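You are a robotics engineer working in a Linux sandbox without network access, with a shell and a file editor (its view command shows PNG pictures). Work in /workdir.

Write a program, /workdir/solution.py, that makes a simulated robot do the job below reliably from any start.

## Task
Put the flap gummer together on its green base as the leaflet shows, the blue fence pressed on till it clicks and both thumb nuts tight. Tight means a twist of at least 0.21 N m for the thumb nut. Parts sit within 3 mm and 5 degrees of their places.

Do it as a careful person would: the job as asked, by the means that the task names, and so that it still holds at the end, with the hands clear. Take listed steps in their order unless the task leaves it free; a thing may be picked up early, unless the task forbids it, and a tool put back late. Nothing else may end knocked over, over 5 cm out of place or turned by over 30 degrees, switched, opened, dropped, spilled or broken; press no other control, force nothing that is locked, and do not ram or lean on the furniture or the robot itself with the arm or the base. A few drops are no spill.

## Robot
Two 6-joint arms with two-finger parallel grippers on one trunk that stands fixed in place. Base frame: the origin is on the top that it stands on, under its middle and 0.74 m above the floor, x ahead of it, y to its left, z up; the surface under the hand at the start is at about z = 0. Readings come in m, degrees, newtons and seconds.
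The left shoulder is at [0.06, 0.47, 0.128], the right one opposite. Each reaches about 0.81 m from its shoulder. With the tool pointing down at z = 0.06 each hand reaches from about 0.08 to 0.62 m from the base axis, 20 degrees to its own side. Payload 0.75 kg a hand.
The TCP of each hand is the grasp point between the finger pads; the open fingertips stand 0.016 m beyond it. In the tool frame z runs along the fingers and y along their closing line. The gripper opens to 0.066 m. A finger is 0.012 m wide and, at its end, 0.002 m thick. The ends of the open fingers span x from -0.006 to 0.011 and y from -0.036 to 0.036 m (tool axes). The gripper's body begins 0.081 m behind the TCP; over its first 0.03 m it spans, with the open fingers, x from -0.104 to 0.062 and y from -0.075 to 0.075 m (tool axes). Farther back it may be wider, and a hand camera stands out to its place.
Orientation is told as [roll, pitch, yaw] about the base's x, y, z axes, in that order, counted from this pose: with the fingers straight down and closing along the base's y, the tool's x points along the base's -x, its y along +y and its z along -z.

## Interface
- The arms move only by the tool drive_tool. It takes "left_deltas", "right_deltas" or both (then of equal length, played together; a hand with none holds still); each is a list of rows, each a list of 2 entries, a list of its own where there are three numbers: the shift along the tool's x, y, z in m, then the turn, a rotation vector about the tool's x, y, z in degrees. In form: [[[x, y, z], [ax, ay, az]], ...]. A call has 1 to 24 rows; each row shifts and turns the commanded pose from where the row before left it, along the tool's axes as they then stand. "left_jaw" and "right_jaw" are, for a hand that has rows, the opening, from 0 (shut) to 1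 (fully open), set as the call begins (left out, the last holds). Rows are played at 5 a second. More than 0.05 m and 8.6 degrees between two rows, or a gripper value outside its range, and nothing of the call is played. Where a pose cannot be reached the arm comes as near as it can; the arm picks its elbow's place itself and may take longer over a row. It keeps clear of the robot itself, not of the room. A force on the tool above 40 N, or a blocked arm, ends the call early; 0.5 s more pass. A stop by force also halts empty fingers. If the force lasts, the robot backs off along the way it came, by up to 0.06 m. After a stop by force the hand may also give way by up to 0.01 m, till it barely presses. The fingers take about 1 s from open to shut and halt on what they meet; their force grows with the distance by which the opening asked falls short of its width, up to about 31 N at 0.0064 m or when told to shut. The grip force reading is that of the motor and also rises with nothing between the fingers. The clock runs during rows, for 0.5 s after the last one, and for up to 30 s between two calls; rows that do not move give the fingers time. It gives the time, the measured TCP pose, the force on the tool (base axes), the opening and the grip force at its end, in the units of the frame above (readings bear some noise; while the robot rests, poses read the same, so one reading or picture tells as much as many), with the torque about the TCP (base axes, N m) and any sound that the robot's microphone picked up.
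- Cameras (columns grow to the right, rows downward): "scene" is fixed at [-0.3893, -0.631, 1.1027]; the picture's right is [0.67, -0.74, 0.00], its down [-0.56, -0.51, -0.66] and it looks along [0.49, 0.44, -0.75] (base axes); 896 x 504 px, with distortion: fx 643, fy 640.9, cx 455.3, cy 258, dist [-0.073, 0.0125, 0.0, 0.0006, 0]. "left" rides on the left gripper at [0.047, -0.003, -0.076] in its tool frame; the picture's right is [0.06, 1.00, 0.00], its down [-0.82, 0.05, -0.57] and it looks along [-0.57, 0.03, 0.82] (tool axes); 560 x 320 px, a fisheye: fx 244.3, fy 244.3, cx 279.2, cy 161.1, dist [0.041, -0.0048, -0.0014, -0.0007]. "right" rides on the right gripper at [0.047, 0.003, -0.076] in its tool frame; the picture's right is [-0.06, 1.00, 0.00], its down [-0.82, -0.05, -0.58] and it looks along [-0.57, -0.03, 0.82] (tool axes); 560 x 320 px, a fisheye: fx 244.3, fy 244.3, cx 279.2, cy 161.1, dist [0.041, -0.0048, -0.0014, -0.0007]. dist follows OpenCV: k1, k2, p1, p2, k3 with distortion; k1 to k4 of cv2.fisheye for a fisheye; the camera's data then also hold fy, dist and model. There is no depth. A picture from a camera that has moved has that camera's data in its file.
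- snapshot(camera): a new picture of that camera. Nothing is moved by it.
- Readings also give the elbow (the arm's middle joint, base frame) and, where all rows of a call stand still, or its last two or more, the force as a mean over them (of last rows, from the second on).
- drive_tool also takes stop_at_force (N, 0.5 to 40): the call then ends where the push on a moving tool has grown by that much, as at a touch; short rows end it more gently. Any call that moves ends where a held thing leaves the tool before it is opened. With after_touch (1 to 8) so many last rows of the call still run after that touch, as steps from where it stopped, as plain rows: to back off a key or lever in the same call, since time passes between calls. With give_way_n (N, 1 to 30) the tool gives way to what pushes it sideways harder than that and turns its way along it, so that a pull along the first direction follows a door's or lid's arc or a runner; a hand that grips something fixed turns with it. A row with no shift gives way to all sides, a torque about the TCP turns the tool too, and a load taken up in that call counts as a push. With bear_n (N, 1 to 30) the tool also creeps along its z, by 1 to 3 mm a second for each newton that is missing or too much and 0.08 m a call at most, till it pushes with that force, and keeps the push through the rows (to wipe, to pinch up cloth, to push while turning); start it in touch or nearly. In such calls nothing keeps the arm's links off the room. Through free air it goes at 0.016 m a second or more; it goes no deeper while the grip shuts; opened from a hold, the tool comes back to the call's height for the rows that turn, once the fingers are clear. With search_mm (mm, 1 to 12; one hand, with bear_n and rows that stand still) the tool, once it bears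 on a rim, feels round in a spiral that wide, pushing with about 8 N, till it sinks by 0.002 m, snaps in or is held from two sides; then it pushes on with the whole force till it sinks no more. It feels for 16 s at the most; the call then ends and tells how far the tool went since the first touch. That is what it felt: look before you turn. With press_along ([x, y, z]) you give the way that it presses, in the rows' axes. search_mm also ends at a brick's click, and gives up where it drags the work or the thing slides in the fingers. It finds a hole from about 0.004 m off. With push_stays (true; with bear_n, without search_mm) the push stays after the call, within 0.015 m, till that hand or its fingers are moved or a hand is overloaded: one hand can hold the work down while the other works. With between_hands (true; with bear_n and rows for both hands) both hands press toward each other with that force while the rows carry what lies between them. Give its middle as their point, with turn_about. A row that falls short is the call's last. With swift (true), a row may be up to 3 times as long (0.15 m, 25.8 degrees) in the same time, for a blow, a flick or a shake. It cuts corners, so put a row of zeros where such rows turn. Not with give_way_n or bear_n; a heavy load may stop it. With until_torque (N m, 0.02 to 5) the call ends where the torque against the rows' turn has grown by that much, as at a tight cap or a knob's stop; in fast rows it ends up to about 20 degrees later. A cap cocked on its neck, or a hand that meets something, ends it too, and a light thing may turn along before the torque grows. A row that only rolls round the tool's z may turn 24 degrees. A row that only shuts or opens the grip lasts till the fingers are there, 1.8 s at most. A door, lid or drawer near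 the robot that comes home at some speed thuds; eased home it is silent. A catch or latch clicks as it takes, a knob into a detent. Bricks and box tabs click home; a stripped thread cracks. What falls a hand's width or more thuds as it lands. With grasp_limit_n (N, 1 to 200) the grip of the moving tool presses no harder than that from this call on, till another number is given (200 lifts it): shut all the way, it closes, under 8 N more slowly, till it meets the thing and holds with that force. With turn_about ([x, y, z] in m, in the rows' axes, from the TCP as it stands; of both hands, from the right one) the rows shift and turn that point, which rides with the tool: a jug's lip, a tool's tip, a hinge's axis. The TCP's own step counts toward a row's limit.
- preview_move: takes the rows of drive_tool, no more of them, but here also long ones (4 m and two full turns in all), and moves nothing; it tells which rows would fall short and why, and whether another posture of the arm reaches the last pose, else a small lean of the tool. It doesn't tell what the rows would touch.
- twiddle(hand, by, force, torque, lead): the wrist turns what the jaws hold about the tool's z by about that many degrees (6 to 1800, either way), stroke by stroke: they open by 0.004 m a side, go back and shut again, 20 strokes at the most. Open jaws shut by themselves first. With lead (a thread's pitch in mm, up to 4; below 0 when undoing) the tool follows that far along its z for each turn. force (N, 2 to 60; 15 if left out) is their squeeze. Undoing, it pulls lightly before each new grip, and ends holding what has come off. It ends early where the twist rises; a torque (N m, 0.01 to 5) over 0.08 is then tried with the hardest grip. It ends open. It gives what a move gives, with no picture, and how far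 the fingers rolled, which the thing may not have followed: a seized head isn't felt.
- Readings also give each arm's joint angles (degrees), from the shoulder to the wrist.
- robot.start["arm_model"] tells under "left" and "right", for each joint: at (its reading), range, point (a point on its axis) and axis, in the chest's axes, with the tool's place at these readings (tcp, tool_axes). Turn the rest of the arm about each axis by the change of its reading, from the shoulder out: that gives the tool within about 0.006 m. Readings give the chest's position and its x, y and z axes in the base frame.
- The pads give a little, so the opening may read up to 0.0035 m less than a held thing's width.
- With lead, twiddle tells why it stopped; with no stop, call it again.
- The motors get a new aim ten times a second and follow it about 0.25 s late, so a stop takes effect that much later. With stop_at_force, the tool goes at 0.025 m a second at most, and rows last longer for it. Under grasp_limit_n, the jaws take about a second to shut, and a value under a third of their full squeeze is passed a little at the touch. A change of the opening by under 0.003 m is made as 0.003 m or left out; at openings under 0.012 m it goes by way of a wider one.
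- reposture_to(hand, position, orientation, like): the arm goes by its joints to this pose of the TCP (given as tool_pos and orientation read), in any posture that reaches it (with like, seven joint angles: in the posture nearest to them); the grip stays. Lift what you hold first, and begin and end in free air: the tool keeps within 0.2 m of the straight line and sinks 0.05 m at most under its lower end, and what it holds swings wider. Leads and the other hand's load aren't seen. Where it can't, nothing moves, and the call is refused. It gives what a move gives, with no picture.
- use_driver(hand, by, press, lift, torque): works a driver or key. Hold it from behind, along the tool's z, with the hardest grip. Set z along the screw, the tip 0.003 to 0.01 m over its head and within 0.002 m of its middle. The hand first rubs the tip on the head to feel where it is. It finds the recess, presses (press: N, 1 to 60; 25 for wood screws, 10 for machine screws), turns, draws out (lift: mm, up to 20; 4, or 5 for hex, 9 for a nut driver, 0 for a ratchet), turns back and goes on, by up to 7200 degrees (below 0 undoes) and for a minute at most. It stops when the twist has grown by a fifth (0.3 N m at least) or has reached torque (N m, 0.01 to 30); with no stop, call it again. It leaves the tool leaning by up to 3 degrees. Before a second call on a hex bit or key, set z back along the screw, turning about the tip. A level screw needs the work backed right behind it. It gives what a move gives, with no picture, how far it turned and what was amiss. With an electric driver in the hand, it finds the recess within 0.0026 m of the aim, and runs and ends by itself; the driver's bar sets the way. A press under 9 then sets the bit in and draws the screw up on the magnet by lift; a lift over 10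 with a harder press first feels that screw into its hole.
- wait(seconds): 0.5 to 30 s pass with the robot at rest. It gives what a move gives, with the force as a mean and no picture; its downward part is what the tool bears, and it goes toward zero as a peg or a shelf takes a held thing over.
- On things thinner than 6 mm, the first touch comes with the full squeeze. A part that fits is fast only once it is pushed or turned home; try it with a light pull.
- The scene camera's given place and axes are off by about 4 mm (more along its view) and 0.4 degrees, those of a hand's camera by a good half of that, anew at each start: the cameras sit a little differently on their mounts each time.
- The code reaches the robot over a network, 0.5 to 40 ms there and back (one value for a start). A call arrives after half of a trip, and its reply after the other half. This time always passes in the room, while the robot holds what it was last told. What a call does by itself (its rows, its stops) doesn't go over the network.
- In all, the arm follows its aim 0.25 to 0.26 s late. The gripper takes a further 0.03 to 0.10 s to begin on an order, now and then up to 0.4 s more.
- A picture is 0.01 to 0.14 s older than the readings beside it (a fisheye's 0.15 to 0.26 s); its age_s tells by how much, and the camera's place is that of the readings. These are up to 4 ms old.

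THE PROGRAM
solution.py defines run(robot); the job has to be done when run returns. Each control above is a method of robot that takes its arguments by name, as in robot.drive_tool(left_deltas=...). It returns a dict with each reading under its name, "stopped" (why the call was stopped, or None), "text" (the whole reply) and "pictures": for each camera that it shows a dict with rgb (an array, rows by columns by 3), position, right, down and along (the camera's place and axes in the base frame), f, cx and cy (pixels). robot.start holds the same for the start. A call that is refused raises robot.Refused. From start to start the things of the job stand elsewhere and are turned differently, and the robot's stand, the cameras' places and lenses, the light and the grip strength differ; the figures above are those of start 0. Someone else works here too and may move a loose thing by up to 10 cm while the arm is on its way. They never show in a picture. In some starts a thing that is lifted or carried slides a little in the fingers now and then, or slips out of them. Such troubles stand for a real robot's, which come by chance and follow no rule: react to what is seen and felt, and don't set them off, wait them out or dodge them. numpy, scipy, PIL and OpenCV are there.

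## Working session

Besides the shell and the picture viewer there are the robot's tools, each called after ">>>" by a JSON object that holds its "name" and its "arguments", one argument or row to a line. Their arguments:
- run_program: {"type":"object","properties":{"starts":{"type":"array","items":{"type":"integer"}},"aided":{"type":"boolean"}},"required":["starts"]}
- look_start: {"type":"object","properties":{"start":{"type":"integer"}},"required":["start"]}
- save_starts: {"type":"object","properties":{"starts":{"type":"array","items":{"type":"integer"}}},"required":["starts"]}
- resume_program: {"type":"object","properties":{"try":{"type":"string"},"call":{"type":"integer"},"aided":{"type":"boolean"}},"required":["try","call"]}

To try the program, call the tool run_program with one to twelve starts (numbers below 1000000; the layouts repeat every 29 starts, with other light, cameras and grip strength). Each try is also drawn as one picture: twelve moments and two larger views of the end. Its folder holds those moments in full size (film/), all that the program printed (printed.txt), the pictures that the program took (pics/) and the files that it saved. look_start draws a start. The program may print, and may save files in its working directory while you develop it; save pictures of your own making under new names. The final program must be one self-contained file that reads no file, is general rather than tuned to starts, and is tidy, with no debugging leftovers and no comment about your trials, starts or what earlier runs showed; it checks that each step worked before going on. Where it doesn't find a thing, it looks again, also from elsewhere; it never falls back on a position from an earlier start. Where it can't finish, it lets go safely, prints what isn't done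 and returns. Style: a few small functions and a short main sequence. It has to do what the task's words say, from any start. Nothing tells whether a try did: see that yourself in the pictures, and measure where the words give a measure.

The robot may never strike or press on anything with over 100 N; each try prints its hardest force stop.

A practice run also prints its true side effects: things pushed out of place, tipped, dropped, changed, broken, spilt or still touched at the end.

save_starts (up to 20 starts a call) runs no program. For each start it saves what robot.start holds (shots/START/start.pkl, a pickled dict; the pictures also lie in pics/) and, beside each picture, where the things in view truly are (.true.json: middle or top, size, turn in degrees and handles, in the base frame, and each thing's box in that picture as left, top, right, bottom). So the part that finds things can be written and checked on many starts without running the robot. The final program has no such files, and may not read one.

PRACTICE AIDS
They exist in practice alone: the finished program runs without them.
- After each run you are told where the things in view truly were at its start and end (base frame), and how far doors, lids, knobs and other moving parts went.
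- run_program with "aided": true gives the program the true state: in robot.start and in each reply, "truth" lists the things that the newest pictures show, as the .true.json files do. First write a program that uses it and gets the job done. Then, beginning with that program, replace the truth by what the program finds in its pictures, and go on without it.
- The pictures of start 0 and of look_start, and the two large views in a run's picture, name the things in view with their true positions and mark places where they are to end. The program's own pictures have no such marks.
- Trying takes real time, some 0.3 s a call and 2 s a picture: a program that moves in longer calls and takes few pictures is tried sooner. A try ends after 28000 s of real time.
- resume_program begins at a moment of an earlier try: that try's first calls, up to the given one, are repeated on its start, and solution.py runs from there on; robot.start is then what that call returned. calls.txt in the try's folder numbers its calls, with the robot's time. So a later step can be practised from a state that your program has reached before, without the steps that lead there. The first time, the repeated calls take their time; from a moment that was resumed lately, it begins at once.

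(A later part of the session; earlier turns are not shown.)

```bash
cd /workdir && cat src/f_bench.py src/g_plan.py
```

```text
# ---------------------------------------------------------------- the bench

class Part(Thing):
    def __init__(self, kind, T):
        super().__init__(kind.shape, T)
        self.kind, self.seat = kind, None

    @property
    def middle(self):
        return self.pose[:3, 3]


class Bench:
    """The arms, and all that is known of what lies around them."""

    def __init__(self, robot):
        self.robot, self.random = robot, np.random.default_rng(0)
        self.arms = [Arm(robot, side) for side in ('left', 'right')]
        self.room, self.base, self.parts, self.headroom, self.busy = Room(self.arms), None, [], 0.16, None
        self.lost = {}
        picture = robot.start['pictures']['scene']
        self.scene = View(picture, camera_pose(picture))
        self.room.chart(self.scene)

    def loose(self, kind=None):
        return [part for part in self.parts if not part.seat and kind in (None, part.kind)]

    def filled(self, seat):
        return any(part.seat is seat for part in self.parts)

    def forget(self, part):
        self.parts.remove(part)
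        self.lost[part.kind] = part.middle

    def built(self, base=None, but=None):
        """The base and what sits on it, as shapes and poses."""
        base = self.base if base is None else base
        return [(BASE.shape, base), *((part.shape, base @ part.seat.pose) for part in self.parts if part.seat not in (None, but))]

    def lying(self, but=None):
        held = [arm.part for arm in self.arms]
        return [part for part in self.loose() if part is not but and part not in held]

    def bodies(self, near, but=None):
        """Shapes and poses that may hide what lies at a point."""
        bodies = self.built() + [(part.shape, part.pose) for part in self.lying(but)]
        return [(shape, T) for shape, T in bodies if norm(T[:2, 3] - near[:2]) < 0.13 + norm(shape.high[:2])]

    def obstacles(self, but=None, floor=-4 * MM):
        built = [] if self.base is None else [Thing(*body) for body in self.built()]
        return [level_at(floor), *self.room.things, *built, *self.lying(but)]

    def route(self, arm, goal, width):
        """Postures that lead to a goal by a short way that keeps well clear of everything."""
        things, load = self.obstacles(floor=self.headroom), apply(arm.held, arm.part.shape.dots) if arm.part else np.zeros((0, 3))
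        ways = arm.forward(arm.q + self.random.uniform(-0.6, 1.6, (150, 1)).clip(0, 1) * (goal - arm.q))
        ways[:, :2, 3] += (arm.shoulder[:2] - ways[:, :2, 3]) * self.random.uniform(-0.1, 0.3, (150, 1))
        ways[:, 2, 3] += self.random.uniform(0.02, 0.18, 150)
        nodes = arm.inverse(ways)
        nodes = nodes[arm.allows(nodes)]
        nodes = np.vstack([arm.q, goal, nodes[arm.clearance(nodes, width, things, load) > 0.025][:30]])
        length = norm((nodes[:, None] - nodes) * LEVERS, axis=-1) + 1e-3
        cost, gaps = length + 0.05, {}
        while True:
            before, path = dijkstra(cost, indices=1, return_predecessors=True)[1], [0]
            while path[-1] != 1:
                path.append(before[path[-1]])
            legs = list(zip(path, path[1:]))
            if all(leg in gaps for leg in legs):
                break
            for i, j in set(legs) - set(gaps):
                gap = arm.clearance(np.linspace(nodes[i], nodes[j], int(length[i, j] / 0.015) + 3), width, things, load)
                gaps[i, j] = gaps[j, i] = gap
                cost[i, j] = cost[j, i] = cost[i, j] + length[i, j] * 20 * np.mean((np.maximum(0.03 - gap, 0) / 0.02) ** 3)
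        gap = np.concatenate([gaps[leg] for leg in legs])
        if gap.min() < min(0, gap[0] - 5 * MM):
            raise Trouble(f'no clear way for the {arm.side} arm')
        return nodes[path[1:]]

    def travel(self, arm, goal, jaw=None):
        """Take an arm to a posture, with the other one out of the way."""
        self.park(self.arms[arm is self.arms[0]])
        self.swing(arm, goal, jaw)

    def swing(self, arm, goal, jaw=None):
        arm.reset()
        arm.steer(self.route(arm, goal, max(arm.width, jaw or 0)), jaw=jaw, hold=1)

    def park(self, arm):
        if abs(arm.tool[1, 3]) < 0.37 or arm.tool[2, 3] < 0.2:
            goal = arm.inverse(flat(0.33, 0.87 * arm.shoulder[1], 0.25) @ DOWN)
            self.swing(arm, np.r_[goal[:5], np.clip(arm.q[5], -1, 1)])

    def outlooks(self, arm):
        """Postures high over the table with the hand pointing down."""
        swivels = np.sign(arm.shoulder[1]) * np.arange(-73, 18, 15) * DEG
        tools = [flat(*arm.shoulder[:2], 0.23, swivel) @ flat(reach, yaw=roll * DEG) @ DOWN
                 for swivel in swivels for reach in (0.26, 0.34, 0.42) for roll in range(-160, 161, 40)]
        q = arm.inverse(np.array(tools))
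        q = q[arm.allows(q)]
        return q[arm.clearance(q, 0.066, self.obstacles()) > 0.03]

    def look_over(self, points, wanted, arms=None):
        """Look from a new posture that shows much of some points. Gives the arm, its view and how well each shows."""
        choices = []
        for arm in arms or self.arms:
            q = self.outlooks(arm)
            local = (points - arm.forward(q)[:, None, :3, 3]) @ arm.forward(q)[:, :3, :3]
            pixels = arm.window.project(local).astype(np.float32)
            shown = cv2.remap(arm.openness, pixels, None, cv2.INTER_NEAREST)
            shown *= np.minimum(0.37 / norm(local - arm.mount[:3, 3], axis=-1), 1) ** 5
            gain = shown @ wanted / (1 + 0.5 * norm((q - arm.q) * LEVERS, axis=1))
            for earlier in arm.postures:
                gain *= 1 - 0.8 * np.exp(-(norm((q - earlier) * LEVERS, axis=1) / 0.15) ** 2)
            best = gain.argmax()
            choices.append((gain[best] * (1.0 if arm is self.busy else 0.7), arm, q[best], shown[best]))
        _, arm, q, shown = max(choices, key=lambda choice: choice[0])
        self.busy, arm.postures = arm, [*arm.postures[-15:], q]
        self.travel(arm, q, jaw=0.066)
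        return arm, arm.look(), shown

    def patch(self, middle, reach):
        """Points on the table within reach of a point and of an arm."""
        cells = self.room.cells[::7, ::7].reshape(-1, 3)
        reached = np.any([norm(cells[:, :2] - arm.shoulder[:2], axis=1) < 0.66 for arm in self.arms], axis=0)
        cells = cells[reached & (norm(cells[:, :2] - middle[:2], axis=1) < reach) & (cells[:, 0] > -0.05)]
        return cells[clearance(cells[:, None], 0, self.room.things) > 0]


# ---------------------------------------------------------------- finding things

def fit_base(bench, view, T, doubt, around=()):
    """Fit the base near the pose T, with those parts on it that have no play."""
    bodies, around = [(BASE.shape, T)], list(around)
    for part in bench.parts:
        if part.seat:
            (around if part.kind in (PAN, GUMMER, RUBBER, NUT) else bodies).append((part.shape, T @ part.seat.pose))
    fit = fit_pose(view, bodies, doubt, around, coarse=False)
    for _ in range(2):
        if fit.share < 0.72:
            again = fit_pose(view, [(shape, fit.pose @ inv(T) @ at) for shape, at in bodies], doubt, around)
            fit = max(fit, again, key=lambda fit: fit.share)
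    return fit


def find_base(bench):
    """Find the base, and from several views of it learn how far each arm's joints are from their readings."""
    guesses = spot(bench.scene, BASE, np.array([0.3, 0.0]), 0.4)
    aim = guesses[0][1] if guesses else None
    for arm in bench.arms:
        for _ in range(12):
            points = bench.patch(np.array([0.3, 0.0]), 0.3) if aim is None else apply(aim, BASE.shape.dots[::10])
            _, view, _ = bench.look_over(points, np.ones(len(points)), [arm])
            for _, T in spot(view, BASE, points.mean(0), 0.3, 1):
                fit = fit_base(bench, view, T, spread(9, 2.5))
                fit = fit_pose(view, [(BASE.shape, fit.pose)], spread(4, 1), coarse=False)
                if fit.share > 0.6 and fit.count > 150:
                    arm.note(view, fit)
                    aim = bench.base = calibrate(bench.arms, fit.pose)
            if len(arm.sightings) >= 4:
                break
        else:
            raise Trouble(f'the {arm.side} hand does not see the green base')


def level(kind, T):
    """The pose T without the tilt that a part at rest cannot have."""
    return flat(*T[:3, 3], heading(T)) @ pose(turn=(0, -np.arcsin(T[2, 0]) * kind.rolls, 0))


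def recognise(bench, view, kind, T, but=None):
    """Fit a part that was spotted at T, no lower than the table; the fit's quality is 0 unless it is convincing."""
    around = bench.bodies(T[:3, 3], but)
    if kind.rolls:
        fit = fit_either_way(view, kind, T, around, 4, 14, 7)
        fit = fit_part(view, kind, level(kind, fit.pose), around, 2, 6, 4)
    else:
        fit = fit_either_way(view, kind, T, around, 4 + 4 * (kind is REST), 3, 0.7)
    eye, middle = view.pose[:3, 3], fit.pose[:3, 3]
    fit.pose = pose((eye - middle) * max(kind.rise - middle[2], 0) / (eye[2] - middle[2])) @ fit.pose
    fit.quality = fit.share * fit.colour ** 0.5 * min(fit.count / 60, 1) ** 0.5 * (fit.share > 0.62 and fit.colour > 0.25)
    return fit


def claimed(bench, kind, T):
    """Whether a known part of the same colour lies at this place."""
    known = [Thing(part.shape, bench.base @ part.seat.pose) if part.seat else part
             for part in bench.parts if part.kind.colour == kind.colour]
    return clearance(T[None, None, :3, 3] + UP * (kind.face[2] / 2 - kind.rise), 0, known)[0] < 6 * MM


def missing(bench, kind):
    return kind.count - sum(part.kind is kind for part in bench.parts)


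def gather(bench, views, kinds, middle, reach):
    """Add the parts of these kinds that show best in some views, as far as any are missing."""
    for kind in kinds:
        rollers = [(part.shape, part.pose) for part in bench.lying() if part.kind.rolls]
        spots = [(score, view, T) for view in views if missing(bench, kind)
                 for score, T in spot(view, kind, middle, reach, covers=rollers)]
        spots = [found for found in sorted(spots, key=lambda found: -found[0]) if not claimed(bench, kind, found[2])]
        fits, tried = [], []
        for score, view, T in spots:
            if sum(norm(T[:2, 3] - at) < 0.02 for at in tried) < 3 and len(tried) < 6 + 4 * missing(bench, kind):
                tried.append(T[:2, 3])
                fit = recognise(bench, view, kind, T)
                fits.append((fit.quality * score, level(kind, fit.pose)))
        for quality, T in sorted(fits, key=lambda fit: -fit[0]):
            if quality > 0.2 and missing(bench, kind) and not claimed(bench, kind, T):
                bench.parts.append(Part(kind, T))


def survey(bench):
    """Look over all the table around the base, chart it and find the parts."""
    views, middle = [], bench.base[:3, 3]
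    points = bench.patch(middle, 0.58)
    unseen = np.ones(len(points))
    while unseen.mean() > 0.05 and len(views) < 24:
        _, view, shown = bench.look_over(points, unseen)
        unseen *= 1 - 0.9 * shown
        views.append(view)
        bench.room.chart(view)
        unseen *= clearance(points[:, None], 0, bench.room.things) > 0
    gather(bench, views, KINDS, middle, 0.6)
    bench.room.erase([Thing(BASE.shape, bench.base), *bench.parts])
    bench.headroom = 0.035


def search(bench, kind, near, reaches=(0.13, 0.3, 0.6)):
    """Look for a missing part, in ever wider circles round a point. Gives whether it was found."""
    count = missing(bench, kind)
    for reach in reaches:
        points = bench.patch(near, reach)
        unseen = np.ones(len(points))
        for _ in range(3 + int(40 * reach ** 2)):
            _, view, shown = bench.look_over(points, unseen)
            unseen *= 1 - 0.7 * shown
            gather(bench, [view], [kind], near, reach + 0.05)
            if missing(bench, kind) < count:
                return True
    return False


# ---------------------------------------------------------------- planning

LIFT = 0.06


def ease(arm, tools, rise, opening, things):
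    """How easily the arm holds each of some poses and goes straight up from it: 0 at best, -inf if it cannot."""
    heights = np.linspace(0, rise, int(rise / 0.035) + 2)
    q = arm.inverse(np.stack([raised(tools, height) for height in heights], -3))
    room = arm.room(q).min(-2) / DEG
    able = (room.min(-1) > 0) & (np.ptp(q[..., 5], axis=-1) < 1)
    q, opening = q[able], np.broadcast_to(opening, able.shape)[able].repeat(len(heights))
    gap = arm.clearance(q.reshape(-1, 6), opening, things, most=5 * MM).reshape(len(q), len(heights)).min(1)
    strain = (np.maximum([2.5, 0, 25, 0, 4, 18] - room[able], 0) / [1.2, 1, 12, 1, 3, 15]).sum(1)
    failed = sum(norm((q - posture) * LEVERS, axis=-1).min(1) < 0.05 for posture in arm.setbacks)
    score = np.full(able.shape, -np.inf)
    score[able] = np.where(gap > 0, -(3.5 - gap / MM * 0.7) ** 2 - strain ** 2 - 10 * failed, -np.inf)
    return score


def opening(width):
    return np.minimum(width + 18 * MM, 66 * MM)


def picking(arm, kind, poses, things, grips=slice(None), turns=slice(None)):
    """Ease of picking a part up from each pose, with each turn of its symmetry and each grip."""
    poses = poses + np.maximum(kind.rise - poses[:, 2:3, 3:], 0) * (flat(z=1) - np.eye(4))
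    tools = poses[:, None, None] @ kind.turns[turns, None] @ kind.grips[grips]
    return ease(arm, tools, LIFT, opening(kind.widths[grips]), things) + kind.turn_merit[turns, None]


def putting(arm, kind, poses, rise, things, grips=slice(None)):
    """Ease of putting a part down at each pose with each grip."""
    return ease(arm, poses[:, None] @ kind.grips[grips], rise, kind.widths[grips] + 8 * MM, things)


class Move:
    """Which arm carries a part, by which turn and grip, and to where: a seat, or else a pose on the table.

    With rake, the tool's pose behind the part, the part is not gripped but pushed there.
    """

    def __init__(self, score, arm=None, part=None, turn=0, grip=0, goal=None, seat=None, rake=None):
        self.score, self.arm, self.part, self.turn, self.grip = score, arm, part, turn, grip
        self.goal, self.seat, self.rake = goal, seat, rake


def best_of(moves):
    return max([Move(-np.inf), *moves], key=lambda move: move.score)


def scatter(bench, kind, points):
    """Poses of a part that stands at each point, turned at random, and its dots."""
    poses = np.array([flat(*at, bench.random.uniform(-np.pi, np.pi)) for at in points + UP * kind.rise])
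    return poses, kind.shape.dots @ poses[:, :3, :3].swapaxes(1, 2) + poses[:, None, :3, 3]


def free_spots(bench, kind, things, aside):
    """Poses at which a part can lie, and how good each is: on bare table or, for a moment, on a board of the gummer."""
    cells = bench.patch(bench.base[:3, 3], 0.5)
    cells = cells[bench.room.room_at(cells) > 0.02]
    odds = 0.15 + np.exp(-(cells[:, 1] / 0.12) ** 2)
    at = bench.random.choice(cells, 1500, p=odds / odds.sum()) + bench.random.uniform(-0.018, 0.018, (1500, 3)) * [1, 1, 0]
    poses, dots = scatter(bench, kind, at)
    gap = np.minimum(bench.room.room_at(dots).min(1), clearance(dots, 0, things[1:]) - 5 * MM)
    spots, scores = [poses[gap > 0.01]], [-((0.03 - gap[gap > 0.01].clip(max=0.03)) / 0.012) ** 2]
    for board in [part for part in bench.parts if part.seat and part.kind in (FEED, DELIVERY) and not aside]:
        top = bench.base @ board.seat.pose @ flat(z=board.kind.face[2])
        poses, dots = scatter(bench, kind, apply(top, bench.random.uniform(-1, 1, (150, 3)) * [0.03, 0.004, 0]))
        fits = (abs(apply(inv(top), dots)[..., 1]).max(1) < 0.022) & (clearance(dots + 5 * MM * UP, 0, things) > 4 * MM)
        spots, scores = [*spots, poses[fits]], [*scores, np.full(fits.sum(), -3)]
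    return np.concatenate(spots), np.concatenate(scores)


def to_come(bench, kind):
    """What will stand on the base by the time the last part of a kind is needed."""
    last = max(index for index, seat in enumerate(LEAFLET) if seat.kind is kind)
    return [Thing(BASE.shape, bench.base), *(Thing(seat.kind.shape, bench.base @ seat.pose) for seat in LEAFLET[:last])]


def plan(bench, part, seat, things, direct=True):
    """The best next move of a part toward its seat: straight there, or by way of a free spot on the table."""
    kind, moves, first, last = part.kind, [], {}, {}
    seats = bench.base @ seat.pose @ (kind.turns if kind is NUT else kind.turns[:1])
    for arm in bench.arms:
        first[arm] = picking(arm, kind, part.pose[None], things)[0] + kind.merit
        last[arm] = putting(arm, kind, seats, seat.hover, things, kind.seating)
        totals = first[arm][:, None, kind.seating] + last[arm]
        turn, at, grip = np.unravel_index(totals.argmax(), totals.shape)
        moves += direct * [Move(totals.max(), arm, part, turn, kind.seating[grip], seats[at], seat)]
        last[arm] = last[arm].max(0) + kind.merit[kind.seating]
    if best_of(moves).score > max(scores.max() for scores in last.values()) - 5:
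        return best_of(moves)
    spots, onward = free_spots(bench, kind, things, not direct)
    fixed = [thing for thing in things if not isinstance(thing, Part)] + ([] if direct else to_come(bench, kind))
    ahead = [np.full(len(spots), -60)]
    for arm, scores in last.items():
        grips = np.argsort(-scores)[:8 if kind is not NUT else 1]
        again = picking(arm, kind, spots, fixed, kind.seating[grips], slice(kind.symmetry))
        ahead.append((again.max(1) + scores[grips]).max(1))
    onward = onward + np.max(ahead, axis=0) - 3 - 2 * norm(spots[:, :2, 3] - bench.base[:2, 3], axis=1)
    best = np.argsort(-onward)[:250]
    for arm, picks in first.items():
        grips = np.argsort(-picks.max(0))[:12]
        totals = putting(arm, kind, spots[best], LIFT, things, grips) + picks.max(0)[grips] + onward[best, None]
        at, grip = np.unravel_index(totals.argmax(), totals.shape)
        moves.append(Move(totals.max(), arm, part, picks[:, grips[grip]].argmax(), grips[grip], spots[best[at]]))
    return best_of(moves)


def handiness(bench, kind, T, things):
    """How easily a part at T can be picked up, by the best grip of either hand."""
    return max((picking(arm, kind, T[None], things) + kind.merit).max() for arm in bench.arms)


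def raking(bench, part):
    """The moves that rake a part over the table with the fingertips, the ways that it neither tips nor rolls."""
    kind, things, width = part.kind, bench.obstacles(part), 0.7 * part.kind.face[1]
    size = np.ptp(kind.shape.boxes[0], axis=0)
    gaps, leans, yaws = np.array([(gap, lean, yaw) for gap in (11, 19, 30) for lean in LEANS for yaw in (0, 180)]).T
    for side in [side for side in range(4) if size[side % 2] > 1.4 * size[2]]:
        frame = flat(*part.middle[:2], part.middle[2] - kind.rise, heading(part.pose) + side * np.pi / 2)
        tools = frame @ np.array([grip_pose(x, 2, 0, 0, lean, yaw) for x, lean, yaw in zip(-size[side % 2] / 2 / MM - gaps, leans, yaws)])
        for way in (0.06, 0.1):
            shift = pose(frame[:3, 0] * way)
            swept = apply(part.pose, kind.shape.dots) + np.linspace(0.2, 1, 5)[:, None, None] * shift[:3, 3]
            if clearance(swept, 0, things[1:]).min() > 0 and bench.room.room_at(swept).min() > 0:
                onward = handiness(bench, kind, shift @ part.pose, things) - 12 - 30 * way - gaps / 10 - (leans / 30) ** 2
                for arm in bench.arms:
                    scores = onward + ease(arm, tools, LIFT, width, [*things, part]) + ease(arm, shift @ tools, LIFT, width, things)
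                    yield Move(scores.max(), arm, part, goal=shift @ part.pose, rake=tools[scores.argmax()])


def hemmed_in(bench, part):
    """Whether a part would be much harder to take once the parts before it are built up."""
    things = bench.obstacles(part)
    return handiness(bench, part.kind, part.pose, things + to_come(bench, part.kind)) < handiness(bench, part.kind, part.pose, things) - 6


def lying_on(bench, thing):
    """The loose parts that lie on a thing, or reach well over it."""
    length, width, _ = (thing.shape.high - thing.shape.low) / MM
    middle = (thing.shape.high + thing.shape.low) / 2 * [1, 1, 0]
    above = Thing(Shape(slab(length, width, -100, 200, 'white')), thing.pose @ pose(middle))
    return [part for part in bench.lying(thing) if part.kind is not REST and part.middle[2] > thing.pose[2, 3] + 5 * MM
            and clearance(apply(part.pose, part.shape.dots * [1, 0.3, 1])[None], 0, [above])[0] < -2 * MM]


def set_aside(bench, part):
    """The best move that takes a part out of the way, or else what lies on it."""
    part = [*lying_on(bench, part), part][0]
    return plan(bench, part, next(seat for seat in LEAFLET if seat.kind is part.kind), bench.obstacles(part), direct=False)


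def next_move(bench, seat):
    """What to carry next so as to fill a seat: a part for it, or one that is in the way."""
    on_base = lying_on(bench, Thing(BASE.shape, bench.base))
    parts = [part for part in on_base if part.kind is seat.kind] or bench.loose(seat.kind)
    if not parts:
        raise Trouble(f'no {seat.kind.name} is to be seen')
    best = best_of(plan(bench, part, seat, bench.obstacles(part)) for part in parts)
    part = best.part or parts[0]
    near = [other for other in bench.loose() if other.kind is not REST and norm(other.middle - bench.base[:3, 3]) < 0.28]
    hemmed = [other for other in near if seat is LEAFLET[0] and hemmed_in(bench, other)]
    for other in on_base + hemmed + lying_on(bench, part):
        move = set_aside(bench, other)
        if move.part and other is not part:
            return move
    if best.score < -20:
        for other in sorted(bench.lying(part), key=lambda other: norm(other.middle - part.middle))[:3]:
            things = [thing for thing in bench.obstacles(part) if thing is not other]
            if other.kind is not REST and plan(bench, part, seat, things).score > best.score + 10:
                move = set_aside(bench, other)
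                if move.part:
                    return move
    return best if best.score > -25 else best_of([best, *raking(bench, part)])
```

```bash
cd /workdir && cat src/h_handling.py; cat spy.py; cat ed.py bad.sh
```

```text
# ---------------------------------------------------------------- handling

def holds(arm):
    return arm.part is not None and -5 * MM < arm.width - arm.span < 3 * MM


def pinched(held, grip):
    """The pose in the hand nearest to held that the fingers allow: they centre a part and turn it square to them."""
    return step(vector(held @ grip) * [1, 0, 1, 0, 1, 0]) @ inv(grip)


def follow(bench, arm, part, planned, fitter):
    """Look at a lying part and bring its pose up to date. A poor fit will do if it only bears out the last one."""
    kind, view, around = part.kind, arm.look(), bench.bodies(part.middle, part)
    for slide in (3, 8):
        fit = fitter(view, kind, part.pose, around, slide, slide, 0.7 + 2 * kind.rolls)
        say('   follow %.2f %.2f %d' % (fit.share, fit.colour, fit.count), inv(part.pose) @ fit.pose)  # dev
        if fit.share > (0.35 if alike(part.pose, fit.pose, 3, 4) else 0.55) and fit.colour > 0.2 and fit.count > 40:
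            part.pose = level(kind, fit.pose)
            if alike(planned, part.pose, 16, 10):
                return
            raise Trouble(f'the {kind.name} has been moved')
    bench.forget(part)
    raise Trouble(f'the {kind.name} is not where it was')


def lift(bench, arm):
    """Raise the hand till it is free, with its part drawn out from behind any leaflet and off any post."""
    rise = LIFT
    if arm.part:
        dots = apply(arm.tool @ arm.held, arm.part.shape.dots)
        for leaflet in bench.room.leaflets:
            behind, along, _ = apply(inv(leaflet.pose), dots).T
            overlap = np.max((STAND.high[1] + 0.025 - abs(along)) * (behind > 5 * MM))
            if overlap > 0.015:
                say('   from behind the leaflet', overlap)  # dev
                out = raised(arm.tool, 0.015)
                arm.glide(out, learn=False)
                arm.glide(pose(leaflet.pose[:3, 1] * np.sign(along.mean()) * overlap) @ out, learn=False)
        if clearance(dots[None], 0, [Thing(POSTS, bench.base)])[0] < 0:
            rise = max(POSTS.high[2] + 0.015 - dots[:, 2].min(), LIFT)
    arm.glide(raised(arm.tool, rise), pace=12 * MM, learn=False, hold=1)


def pick(bench, move):
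    arm, part, kind = move.arm, move.part, move.part.kind
    planned, turn, arm.grip, arm.span = part.pose, kind.turns[move.turn], kind.grips[move.grip], kind.widths[move.grip]
    bench.travel(arm, arm.inverse(raised(part.pose @ turn @ arm.grip, LIFT)), jaw=opening(arm.span))
    follow(bench, arm, part, planned, fit_either_way)
    for height in (24 * MM, 5 * MM):
        arm.glide(raised(part.pose @ turn @ arm.grip, height), pace=7 * MM, hold=1)
        follow(bench, arm, part, planned, fit_part)
    grasp = part.pose @ turn @ arm.grip
    upright = inv(grasp) @ flat(*grasp[:3, 3])
    arm.trim(grasp @ upright, upright, 1.2 * MM)
    for _ in range(3):
        if abs(arm.tool[2, 3] - grasp[2, 3]) > 1.2 * MM:
            arm.dip(arm.tool[2, 3] - grasp[2, 3], learn=True)
    say('   grasp miss', inv(arm.tool) @ grasp)  # dev
    arm.play(hold=2, jaw=0)
    arm.part, arm.held = part, pinched(inv(arm.tool) @ part.pose @ turn, arm.grip)
    say('   width %.1f' % (arm.width / MM), arm.held @ arm.grip)  # dev
    if not holds(arm):
        raise arm.setback(f'the fingers missed the {kind.name}')
    lift(bench, arm)
    check_hold(bench, arm, arm.look(), 1.5)


def check_hold(bench, arm, view, doubt=0.6):
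    """See how the part sits in the fingers; it may have slid."""
    if not holds(arm):
        raise Trouble(f'the {arm.part.kind.name} has slipped out')
    held = pinched(arm.held, arm.grip)
    body, around = [(arm.part.shape, arm.tool @ held)], bench.bodies(arm.tool[:3, 3])
    fit = fit_pose(view, body, seen_from(held, spread([doubt, 0.3, doubt], [0.3, doubt, 0.3])), around, coarse=False)
    say('   held %.2f %d' % (fit.share, fit.count), inv(arm.tool) @ fit.pose @ arm.grip)  # dev
    if fit.share < 0.75:
        wide = fit_pose(view, body, seen_from(held, spread([4, 0.4, 4], [0.4, 6, 0.4])), around)
        if wide.share > max(fit.share + 0.2, 0.55) and wide.count > 1.3 * fit.count:
            say('   held WIDE %.2f %d' % (wide.share, wide.count), inv(arm.tool) @ wide.pose @ arm.grip)  # dev
            fit = wide
    arm.held = inv(arm.tool) @ fit.pose


def withdraw(arm, opening, rise):
    """Open the fingers and draw them straight up."""
    start = arm.tool
    arm.play(hold=2, jaw=opening)
    say('   opened', inv(start) @ arm.tool, arm.reply[arm.side + '_grasp_force'])  # dev
    arm.glide(raised(start, 0.02), pace=5 * MM, learn=False)
    arm.glide(raised(start, rise), pace=15 * MM, learn=False, hold=1)


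def release(arm, rise):
    """Ease off, let go and draw back."""
    arm.steer([arm.q])
    part, arm.part = arm.part, None
    part.pose = level(part.kind, arm.tool @ arm.held)
    withdraw(arm, arm.span + (6 if part.kind.rolls else 9) * MM, rise)


def height(arm, goal):
    """How high the held part is over a goal."""
    return (inv(goal) @ arm.tool @ arm.held)[2, 3]


def lower(arm, goal, force):
    """Take the held part straight down toward a goal, till it bears on something."""
    aim = height(arm, goal)
    while arm.push < force and aim > -10 * MM:
        aim = max(aim - 12 * MM, min(aim - 2.5 * MM, -1 * MM))
        arm.glide(raised(goal @ inv(arm.held), aim), pace=4.5 * MM, learn=False)
        say('   lowered %.0f' % (aim / MM), inv(goal) @ arm.tool @ arm.held, brief(arm.reply, arm.side))  # dev


def put_down(bench, arm, goal):
    bench.travel(arm, arm.inverse(raised(goal @ inv(arm.held), LIFT)))
    check_hold(bench, arm, arm.look())
    arm.glide(raised(goal @ inv(arm.held), 10 * MM))
    lower(arm, raised(goal, 1.5 * MM), 5)
    release(arm, LIFT)


def rake(bench, move):
    """Set the fingertips down behind a part and push it along; it has to be looked for afterwards."""
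    arm, part, shift = move.arm, move.part, move.goal @ inv(move.part.pose)
    bench.travel(arm, arm.inverse(raised(move.rake, LIFT)), jaw=0.7 * part.kind.face[1])
    arm.glide(raised(move.rake, 12 * MM), hold=1)
    arm.held = inv(move.rake) @ part.pose
    lower(arm, part.pose, 4)
    start = raised(arm.tool, 2 * MM)
    say('   rake from', inv(move.rake) @ arm.tool, brief(arm.reply, arm.side))  # dev
    part.pose = move.goal
    bench.forget(part)
    arm.glide(start, learn=False)
    arm.glide(shift @ start, pace=5 * MM, learn=False)
    say('   raked', inv(shift @ start) @ arm.tool, brief(arm.reply, arm.side))  # dev
    arm.glide(pose(-8 * MM * unit(shift[:3, 3])) @ raised(arm.tool, 5 * MM), learn=False)
    lift(bench, arm)


def view_of_base(bench, arm, view, base, around):
    fit = fit_base(bench, view, base, seen_from(inv(arm.tool) @ base, spread(2, 0.25)), around)
    say('   base %.2f %d' % (fit.share, fit.count), inv(base) @ fit.pose)  # dev
    return fit


def line_up(bench, arm, entry, base):
    """Bring the held part just over the pose entry on the base; gives the base's pose as seen from there."""
    above = 5 * MM
    for _ in range(5):
        view = arm.look()
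        check_hold(bench, arm, view)
        fit = view_of_base(bench, arm, view, base, [(arm.part.shape, arm.tool @ arm.held)])
        if fit.share < 0.45:
            raise arm.setback('the base does not show as it should')
        base = fit.pose
        miss = vector(inv(base @ entry) @ arm.tool @ arm.held)
        say('  over entry', step(miss))  # dev
        if 1.5 * MM < miss[2] < 9 * MM and norm(miss[:2]) < 4 * MM and norm(miss[3:5]) < 1.6 * DEG:
            break
        above += 3 * MM * (miss[2] < 1.5 * MM)
        arm.glide(raised(base @ entry @ inv(arm.held), max(above, 0.15 * miss[2])), pace=6 * MM, hold=1)
    arm.trim(base @ entry, arm.held, 0.9 * MM)
    return base


def slide_home(arm, goal):
    """Slide the held part down its guides, feeling for the way where it catches. Gives whether it got there."""
    felt = 0
    for catches in range(7):
        lower(arm, goal, 7)
        if height(arm, goal) < (1.3, 2.0, 3.0)[min(felt, 2)] * MM:
            return True
        felt += height(arm, goal) < 4 * MM
        if catches % 3 < 2:
            arm.bear(6, 4, search_mm=3 + catches % 3)
        else:
            aside = flat(yaw=2.4 * catches)[:3, 0] * 1.5 * MM
            arm.glide(pose(aside) @ raised(goal @ inv(arm.held), height(arm, goal) + 4 * MM), learn=False)
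            arm.dip(7 * MM)
        say('  caught', catches, inv(goal) @ arm.tool @ arm.held, brief(arm.reply, arm.side))  # dev
    return False


def click_home(arm, goal):
    """Push the fence down its pins till it clicks; where the board tips outward under it, push back. Gives whether it did."""
    arm.sounds.clear()
    for depth in np.arange(0, 17, 2.5) * MM:
        _, aside, above = (inv(goal) @ arm.tool @ arm.held)[:3, 3]
        if arm.heard('snap') or arm.push > (16 if above < 3.5 * MM else 6) or abs(aside) > 4 * MM:
            break
        arm.glide(goal @ flat(0, -0.7 * MM - max(aside, 0), -depth) @ inv(arm.held), pace=0.03, learn=False, hold=1)
        say('   pushed %.0f' % (depth / MM), inv(goal) @ arm.tool @ arm.held, brief(arm.reply, arm.side))  # dev
    arm.steer([arm.q], hold=1)
    return arm.heard('snap')


def engage(bench, arm, seat, place):
    """Set the held part on its guides and slide it down them."""
    base, entry = bench.base, raised(place, seat.entry)
    for _ in range(3):
        base = line_up(bench, arm, entry, base)
        arm.dip(height(arm, base @ entry) + min(6 * MM, seat.entry - seat.stop))
        say('  dipped', inv(base @ entry) @ arm.tool @ arm.held, brief(arm.reply, arm.side))  # dev
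        if (click_home if seat.kind is FENCE else slide_home)(arm, base @ place @ seat.aim):
            return
        arm.glide(raised(base @ entry @ inv(arm.held), 20 * MM), pace=5 * MM, learn=False, hold=1)
    raise arm.setback(f'the {seat.kind.name} does not go onto its guides')


def inspect(bench, arm, part, seat):
    """Look at a part that was let go on its seat, and bring its pose up to date. Gives whether it sits right."""
    view, place = arm.look(), raised(seat.pose, seat.stop * (seat.kind is NUT))
    base = view_of_base(bench, arm, view, bench.base, [(part.shape, bench.base @ place)])
    fit = fit_part(view, part.kind, base.pose @ place, bench.built(base.pose), 2, 2, 2)
    miss = vector(inv(base.pose @ place) @ fit.pose)
    say('  check base %.2f part %.2f %.2f %d' % (base.share, fit.share, fit.colour, fit.count), step(miss))  # dev
    if fit.share > 0.5:
        part.pose = bench.base @ inv(base.pose) @ fit.pose
    if base.share > 0.7:
        arm.note(view, base)
        bench.base = calibrate(bench.arms, bench.base)
    return fit.share * fit.colour > 0.27 and norm(miss[:2]) < 2.4 * MM and miss[2] < 4.5 * MM and abs(miss[4]) < 4 * DEG


def insert(bench, move):
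    arm, seat = move.arm, move.seat
    bench.travel(arm, arm.inverse(raised(move.goal @ inv(arm.held), seat.hover)))
    engage(bench, arm, seat, inv(bench.base) @ move.goal)
    release(arm, seat.hover)
    for _ in range(3):
        if inspect(bench, arm, move.part, seat):
            move.part.seat = seat
            return
        arm.glide(raised(arm.tool, 0.02), hold=1, jaw=0.066)
    raise Trouble(f'the {seat.kind.name} does not sit right')


def fill(bench, seat):
    """Carry the next part on the way to filling a seat. Gives whether it is filled."""
    for kind, near in [*bench.lost.items(), (seat.kind, bench.base[:3, 3])]:
        if missing(bench, kind) and (kind in bench.lost or not bench.loose(kind)):
            search(bench, kind, near)
            bench.lost.pop(kind, None)
    move = next_move(bench, seat)
    if move.part is None:
        bench.forget(bench.loose(seat.kind)[0])
        raise Trouble(f'no hand can take the {seat.kind.name}')
    say(f'MOVE {move.part.kind.name} {move.arm.side} score {move.score:.1f} {"seat" if move.seat else "relay" if move.rake is None else "rake"} grip', (move.part.kind.grips[move.grip] if move.rake is None else inv(move.part.pose) @ move.rake) @ DOWN, 'from', move.part.pose, 'to', move.goal)  # dev
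    if move.rake is not None:
        rake(bench, move)
    elif move.seat:
        pick(bench, move)
        insert(bench, move)
    else:
        pick(bench, move)
        put_down(bench, move.arm, move.goal)
    return bench.filled(seat)


# ---------------------------------------------------------------- thumb nuts

STROKE = 140 * DEG
ROUND_NUT = NUT.widths[0] + 12 * MM


def take_nut(bench, arm, seat, rise, heights=(0,)):
    """Bring the open fingers round a nut on its stud, by way of some heights, and shut them. Gives how high it stands."""
    for above in heights:
        view = arm.look()
        base = view_of_base(bench, arm, view, bench.base, []).pose
        fit = fit_pose(view, [(NUT.shape, base @ raised(seat.pose, rise))], spread([0.6, 0.6, 3], 0.3), bench.built(base, seat))
        rise = (inv(base @ seat.pose) @ fit.pose)[2, 3]
        aim = raised(flat(*fit.pose[:3, 3], heading(arm.tool @ DOWN)), above + 0.5 * MM) @ NUT.grips[0]
        say('   nut %.2f' % fit.share, inv(base @ seat.pose) @ fit.pose, 'aim', inv(arm.tool) @ aim)  # dev
        if fit.share < 0.4:
            raise Trouble('the thumb nut does not show on its stud')
        if norm(aim[:3, 3] - arm.tool[:3, 3]) > 1.6 * MM:
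            arm.glide(aim, pace=6 * MM, hold=1)
    arm.play(hold=1, jaw=0)
    if abs(arm.width - NUT.widths[0]) > 5 * MM:
        raise Trouble('the fingers missed the thumb nut')
    return rise


def pull_up(arm, idle):
    """Turn the nut on in small steps while it takes more twist, which counts beyond the wrist's friction idle.

    Gives whether it resists, and whether it is tight. Fingers that slip on it creep round it, and can do no more.
    """
    start, twists, most = arm.tool[:2, 3], [0], 0
    for steps in range(12):
        arm.roll(arm.command[5] + 4 * DEG, 5)
        twists.append(arm.twist - idle)
        most, slipping = max(most, np.mean(twists[-2:])), norm(arm.tool[:2, 3] - start) > 3 * MM
        if most > 0.33 or slipping or (steps > 3 and most < 0.1):
            break
    say('  twists', np.round(twists[1:], 2), 'idle %.2f' % idle, 'w', arm.width, 'slip' * bool(slipping), arm.reply[arm.side + '_grasp_force'])  # dev
    return most > 0.1, most > (0.25 if slipping else 0.33)


def run_down(bench, arm, seat, rise):
    """Spin a nut down its thread, stroke by stroke, till it bears."""
    for _ in range(12):
        snug = arm.roll(STROKE, 13, until_torque=0.12)
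        say('  stroke', (arm.read[5] / DEG).round(), arm.twist, arm.width, bool(snug))  # dev
        if snug or arm.width < NUT.widths[0] - 3 * MM:
            break
        arm.play(hold=1, jaw=ROUND_NUT)
        arm.roll(-STROKE, 23)
        rise = take_nut(bench, arm, seat, rise)


def tighten(bench, seat):
    """Take hold of a nut on its stud and pull it up, or first run it down. Gives whether it is tight."""
    tools = bench.base @ seat.pose @ NUT.turns @ NUT.grips[0]
    arm = max(bench.arms, key=lambda arm: ease(arm, tools, LIFT, ROUND_NUT, bench.room.things).max())
    bench.travel(arm, np.r_[arm.inverse(raised(tools[0], 0.05))[:5], -STROKE - 20 * DEG], jaw=ROUND_NUT)
    say(f'MOVE tighten nut {arm.side} score 0 turn')  # dev
    idle = []
    for angle in np.linspace(-STROKE - 15 * DEG, -STROKE, 4):
        arm.roll(angle, 6)
        idle.append(arm.twist)
    rise = take_nut(bench, arm, seat, seat.stop / 2, (0.018, 0, 0))
    snug, tight = pull_up(arm, np.mean(idle))
    if not snug:
        run_down(bench, arm, seat, rise)
    withdraw(arm, ROUND_NUT, LIFT)
    if tight and rise > 3.5 * MM:
        raise Trouble('the thumb nut is stuck short of the tie bar')
    return tight


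# ---------------------------------------------------------------- the job

def recover(bench):
    """After some trouble: raise the hands, and lay down what is still held."""
    for arm in bench.arms:
        if arm.part and not holds(arm):
            arm.part.pose = arm.tool @ arm.held
            bench.forget(arm.part)
            arm.part = None
        if not arm.part:
            arm.play(hold=2, jaw=max(arm.width + 8 * MM, 0.03))
        if arm.tool[2, 3] < 0.19:
            try:
                lift(bench, arm)
            except Trouble:
                arm.dip(-0.03)
        if arm.part:
            things = bench.obstacles()
            spots, scores = free_spots(bench, arm.part.kind, things, True)
            scores = scores + ease(arm, spots @ inv(arm.held), LIFT, opening(arm.span), things)
            put_down(bench, arm, spots[scores.argmax()])


def insist(bench, work, seat):
    """Repeat some work on a seat till it is done, recovering from each trouble."""
    checkpoint(bench, seat, work)  # dev
    troubles, calm = 0, True
    for _ in range(14):
        try:
            if not calm:
                recover(bench)
            calm = True
            if work(bench, seat):
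                return
        except Trouble as trouble:
            print(trouble)
            troubles, calm = troubles + 1, False
            if troubles == 6:
                break
    raise Trouble(f'giving up on the {seat.kind.name}')


def stand_back(bench):
    """Leave the hands empty and clear of the work."""
    for _ in range(3):
        try:
            recover(bench)
            for arm in bench.arms:
                bench.park(arm)
            return
        except Trouble as trouble:
            print(trouble)


def run(robot):
    bench = Bench(robot)
    steps = [*((fill, seat) for seat in LEAFLET), *((tighten, seat) for seat in LEAFLET if seat.kind is NUT)]
    try:
        find_base(bench)
        survey(bench)
        say('base', bench.base)  # dev
        for arm in bench.arms: say('offsets', (arm.offsets / DEG).round(1))  # dev
        for part in bench.parts: say(part.kind.name, part.pose)  # dev
        while steps:
            insist(bench, *steps[0])
            steps.pop(0)
    except Trouble as trouble:
        print(f'{trouble}; not done:', ', '.join(f'{work.__name__} {seat.kind.name}' for work, seat in steps))
    stand_back(bench)

# ---- development only: logs every call
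import pickle as _pickle, time as _time, traceback as _tb, io as _io, zlib as _zlib, base64 as _b64
np.set_printoptions(suppress=True, linewidth=200)
SPY = None
STATE = None
CHECK = {}
def say(*items):
    out = []
    for it in items:
        if isinstance(it, np.ndarray) and it.shape == (4, 4):
            v = vector(it); out.append('[%.1f %.1f %.1f | %.1f %.1f %.1f]' % (*(v[:3] / MM), *(v[3:] / DEG)))
        else: out.append(str(it))
    print('%4d' % (len(SPY.log) + SPY.first if SPY else 0), *out)
def brief(r, side):
    extra = {k: v for k, v in r.items() if v is not None and not k.startswith(('chest', 'left', 'right')) and k not in ('text', 't', 'truth', 'pictures')}
    return 'F %s %s' % (r[side + '_contact_force'], extra or '')
STEPS = [*((fill, seat) for seat in LEAFLET), *((tighten, seat) for seat in LEAFLET if seat.kind is NUT)]
def checkpoint(bench, seat, work):
    if SPY is None: return
    r = bench.room
    CHECK[STEPS.index((work, seat))] = dict(call=len(SPY.log) + SPY.first, base=bench.base, lost={k.name: v for k, v in bench.lost.items()},
        parts=[(p.kind.name, p.pose, LEAFLET.index(p.seat) if p.seat else None) for p in bench.parts],
        arms=[{k: getattr(a, k).copy() if hasattr(getattr(a, k), 'copy') else getattr(a, k) for k in ('offsets', 'sightings', 'command', 'adrift', 'learned', 'mount', 'read', 'width')} for a in bench.arms],
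        bare=np.packbits(r.bare), known=np.packbits(r.known), corner=r.corner, sheets=[t.pose for t in r.leaflets])
def restore(robot, st, start):
    robot.start = dict(start, **{k: v for k, v in robot.start.items() if k not in ('pictures', 'arm_model')})
    now = robot.start; robot.start = start
    b = Bench(robot); robot.start = now; r = b.room
    b.base, b.headroom = st['base'], 0.035
    KN = {k.name: k for k in KINDS}
    for name, T, seat in st['parts']:
        b.parts.append(Part(KN[name], T)); b.parts[-1].seat = None if seat is None else LEAFLET[seat]
    for a, d in zip(b.arms, st['arms']):
        a.take(now); a.__dict__.update(d)
    n = r.bare.size
    r.bare = np.unpackbits(st['bare'])[:n].reshape(r.bare.shape) > 0; r.known = np.unpackbits(st['known'])[:n].reshape(r.bare.shape) > 0
    r.corner = st['corner']; r.erase([])
    walls = Shape(box(0, 1000, -3000, 1000, -1000, 2000, 'table'), box(-3000, 1000, 0, 1000, -1000, 2000, 'table'))
    r.leaflets = [Thing(STAND, T) for T in st['sheets']]
    r.things = [*r.robot, Thing(walls, flat(*r.corner)), *r.leaflets]
    return b
class Spy:
    def __init__(s, robot):
        s.robot, s.start, s.Refused, s.log, s.first = robot, robot.start, robot.Refused, [], 0
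    def __getattr__(s, name):
        def call(**kw):
            try:
                r = getattr(s.robot, name)(**kw)
            except s.Refused as e:
                s.log.append((name, kw, 'refused: %s' % e)); print('REFUSED', name, e); raise
            s.log.append((name, kw, r))
            if r.get('stopped') or any('sound' in k or 'heard' in k for k in r): say('!!', name, brief(r, kw.get('hand') or ('left' if 'left_deltas' in kw else 'right')))
            return r
        return call
FITS = []
_fit_pose = fit_pose
def fit_pose(view, bodies, doubt, around=(), coarse=True):
    fit = _fit_pose(view, bodies, doubt, around, coarse)
    if SPY is not None and view.fisheye:
        import sys
        names = {id(k.shape): k.name for k in (*KINDS, BASE)}
        pack = lambda bs: [(names.get(id(s)), T) for s, T in bs]
        f = sys._getframe(1); who = [f.f_code.co_name, f.f_back.f_code.co_name]
        FITS.append(dict(n=getattr(view, 'n', 0), who=who, camera=view.pose, tool=view.hiding[0][1] if view.hiding else None, bodies=pack(bodies), around=pack(around), doubt=doubt, coarse=coarse, pose=fit.pose, share=fit.share, count=fit.count))
    return fit
_look = Arm.look
def _look2(self):
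    v = _look(self); v.n = len(SPY.log) if SPY else 0
    return v
Arm.look = _look2
_run = run
def run(robot):
    global SPY
    SPY = Spy(robot); start = robot.start
    try:
        if STATE:
            st, start, first, last = _pickle.loads(_zlib.decompress(_b64.b64decode(STATE))); SPY.first = st['call']
            resumed(restore(SPY, st, start), first, last)
        else:
            _run(SPY)
    except Exception:
        print(_tb.format_exc())
    finally:
        print(' ' * 1500 + 'cpu', round(_time.process_time()), 'calls', len(SPY.log))
        _pickle.dump((start, SPY.log), open('log.pkl', 'wb')); _pickle.dump(CHECK, open('check.pkl', 'wb')); _pickle.dump(FITS, open('fits.pkl', 'wb'))
def resumed(bench, first, last):
    for work, seat in STEPS[first:last]:
        insist(bench, work, seat)
    stand_back(bench)
def sub(f,a,b):
    f='/workdir/src/'+[x for x in __import__('os').listdir('/workdir/src') if x.startswith(f)][0] if len(f)==1 else f
    s=open(f).read(); assert s.count(a)==1,(f,a,s.count(a)); open(f,'w').write(s.replace(a,b))
#!/bin/sh
# only the lines of ins.py that show something out of the ordinary
python /workdir/ins.py "$@" | python -c "
import sys,re
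for l in sys.stdin:
    l=l.rstrip()
    odd=l.startswith('==') or '***' in l or l.count(' S ')>2 or l.count(' d(')>1 or l.count('| base')>1 or 'WIDE' in l or 'rake' in l or l.count('^')>4 or (' fenc ' in l and 'seat' in l and 'snap' not in l) or re.search(r' -[1-9]\d\.\d (seat|relay)',l) or ('tigh' in l and 'slip' in l) or ('seat' in l and '| base' not in l)
    if odd: print(l[:260])
"
```

```bash
cd /workdir && cp -r src src_old9 && ./bad.sh 034 | cut -c1-230 | head -70
```

```text
== 034_start40
   *** the paste pan is not where it was
397 bloc l -0.2 seat
   *** the bearing block is not where it was
412 bloc l -0.2 seat
   *** the bearing block is not where it was
425 bloc l -0.2 seat
   *** the bearing block is not where it was
438 bloc l -0.2 seat
   *** the bearing block is not where it was
451 bloc l -0.2 seat
   *** the bearing block is not where it was
470 bloc l -0.2 seat
   *** the bearing block is not where it was
   *** giving up on the bearing block; not done: fill bearing block, fill bearing block, fill rubber roller, fill bea
   *** cpu 81 calls 482
== 034_start44
95 rubb l -3.9 relay WIDE v-1.6
893 tigh l 0 turn 1.3 1.6 1.5 [0.14 0.15 0.05 0.24 0.29 0.34] idle 0.06 w 0.0296 slip 24.1
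   *** cpu 140 calls 917
== 034_start45
221 gumm l -3.3 seat
   *** the left arm stopped: stopped in row 6 (left hand): the arm was blocked (upper arm on something outside); the
   *** the left arm stopped: stopped in row 5 (left hand): the arm was blocked (upper arm on something outside); the
   *** the left arm stopped: stopped in row 5 (left hand): the arm was blocked (upper arm on something outside); the
   *** the left arm stopped: stopped in row 5 (left hand): the arm was blocked (upper arm on something outside); the  v-1.0
345 fenc r -2.3 seat ^ ^ d(-0.3,-0.6) ^ ^ d(0.4,-0.6) ^ ^ d(-0.2,-0.4)
   *** the paper fence does not go onto its guides v-1.0
503 bloc r -12.8 relay v-0.9
649 bar l -11.1 relay v-0.3
860 tigh l 0 turn 1.8 0.7 -0.0 [ 0.28 0.22 0.2 0.14 0.06 -0.04 0.18 0.38 0.26] idle 0.07 w 0.0298 slip 21.9
   *** cpu 113 calls 972
== 034_start46
83 pan l -18.2 relay
   *** the paste pan is not where it was
95 pan l -27.9 relay v-2.7
281 deli l -11.3 relay v-1.8
   *** cpu 112 calls 873
== 034_start47
301 fenc r -1.6 seat ^ ^ d(0.2,-0.7) ^ ^ d(0.2,-1.0) ^ ^ d(-0.3,-0.1)
   *** the paper fence does not go onto its guides v-1.7
650 nut r -10.6 relay v-2.0
704 nut r -21.3 relay
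   *** the thumb nut is not where it was
720 nut r -21.2 relay
   *** the thumb nut is not where it was
730 nut r -20.8 relay v-0.9
   *** cpu 127 calls 956
== 034_start52
   *** cpu 111 calls 877
```

```bash
cd /workdir && cat runs/03[2-4]*/printed.txt | grep ' follow ' | awk '{print $3,$4,$5}' > /tmp/f.txt; python - <<'E'
import numpy as np
a=np.loadtxt('/tmp/f.txt'); print(len(a))
print('share pct',np.percentile(a[:,0],[1,2,5,10,25,50]))
print('colour pct',np.percentile(a[:,1],[1,2,5,10,25,50]))
print('count pct',np.percentile(a[:,2],[1,2,5,10,25,50]))
E
grep -h ' follow ' runs/03[2-4]*/printed.txt | awk '$3<0.55 || $4<0.35 || $5<60' | head -70
```

```text
691
share pct [0.574 0.62  0.64  0.7   0.79  0.88 ]
colour pct [0.17  0.196 0.42  0.58  0.74  0.83 ]
count pct [ 38.   65.   71.5  82.  134.5 176. ]
 406    follow 0.86 0.22 187 [1.4 0.3 0.5 | -0.2 0.0 0.3]
 641    follow 0.00 0.06 0 [-1.5 1.0 0.1 | -0.0 -0.0 0.0]
 641    follow 0.00 0.06 0 [-3.3 5.1 0.4 | -0.0 -0.0 0.0]
  93    follow 0.16 0.27 25 [0.0 13.9 0.3 | -0.2 -0.1 -2.7]
  93    follow 0.52 0.44 71 [-28.1 16.0 -0.5 | -0.2 0.2 0.9]
 404    follow 0.72 0.33 178 [-0.6 0.6 0.1 | 0.0 -0.0 0.0]
 406    follow 0.64 0.17 188 [-0.1 -0.3 0.4 | -0.1 0.1 -0.1]
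 406    follow 0.64 0.17 187 [-0.1 -0.4 0.4 | -0.1 0.1 -0.1]
 419    follow 0.64 0.18 189 [0.7 -0.0 0.9 | -0.2 -0.4 0.0]
 419    follow 0.63 0.18 187 [0.7 -0.0 0.9 | -0.2 -0.4 0.0]
 432    follow 0.63 0.17 190 [-0.1 0.0 0.2 | -0.2 0.1 0.2]
 432    follow 0.63 0.17 190 [-0.1 0.0 0.2 | -0.2 0.1 0.2]
 445    follow 0.62 0.17 183 [0.2 -0.2 0.1 | 0.1 0.2 0.0]
 445    follow 0.62 0.17 181 [0.2 -0.2 0.1 | 0.1 0.2 0.1]
 456    follow 0.74 0.33 180 [-0.0 -0.0 1.1 | -0.0 -0.0 -0.0]
 458    follow 0.64 0.20 189 [0.7 0.2 0.4 | 0.2 -0.3 0.1]
 458    follow 0.64 0.20 189 [0.7 0.3 0.4 | 0.2 -0.3 0.1]
 475    follow 0.75 0.33 184 [0.3 -0.2 0.4 | 0.1 0.1 0.0]
 477    follow 0.63 0.18 186 [0.5 0.2 0.4 | 0.1 -0.1 -0.0]
 477    follow 0.63 0.18 186 [0.5 0.3 0.4 | 0.1 -0.1 -0.0]
 374    follow 0.89 0.34 209 [-0.0 -0.2 -0.4 | -0.1 -0.5 -0.0]
 400    follow 0.77 0.29 180 [0.4 -0.4 -0.6 | -0.1 -0.1 0.1]
  89    follow 0.00 0.05 0 [-0.3 0.4 -0.1 | -0.0 0.0 0.2]
  89    follow 0.00 0.05 0 [0.3 -2.6 1.5 | 0.0 -0.0 -0.5]
 710    follow 0.93 0.90 38 [0.5 0.1 -2.8 | -0.0 -0.2 -0.6]
 710    follow 0.95 0.90 38 [-0.0 0.2 -3.2 | -0.1 -0.2 -0.6]
 724    follow 0.95 0.90 38 [0.5 1.3 -2.8 | -0.0 -0.2 -0.6]
 724    follow 0.95 0.90 38 [0.4 1.3 -2.9 | -0.0 -0.3 -0.6]
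 733    follow 0.92 0.88 46 [-1.6 0.7 -2.1 | 0.2 -0.4 -0.7]
 737    follow 0.45 0.50 59 [2.1 -0.2 0.3 | 0.0 0.1 0.7]
```

```bash
cd /workdir && python show.py 034_start40 402 404 406 93 && cp v/a.png v/b.png && python show.py 034_start46 89 && cp v/a.png v/c.png && python show.py 034_start47 710 737; grep -l ' 89    follow 0.00' runs/03*/printed.txt;  grep -l ' 641    follow 0.00' runs/03*/printed.txt; grep -l ' 737    follow 0.45' runs/03*/printed.txt
```

```text
runs/034_start46/printed.txt
runs/032_start49/printed.txt
runs/034_start47/printed.txt
```

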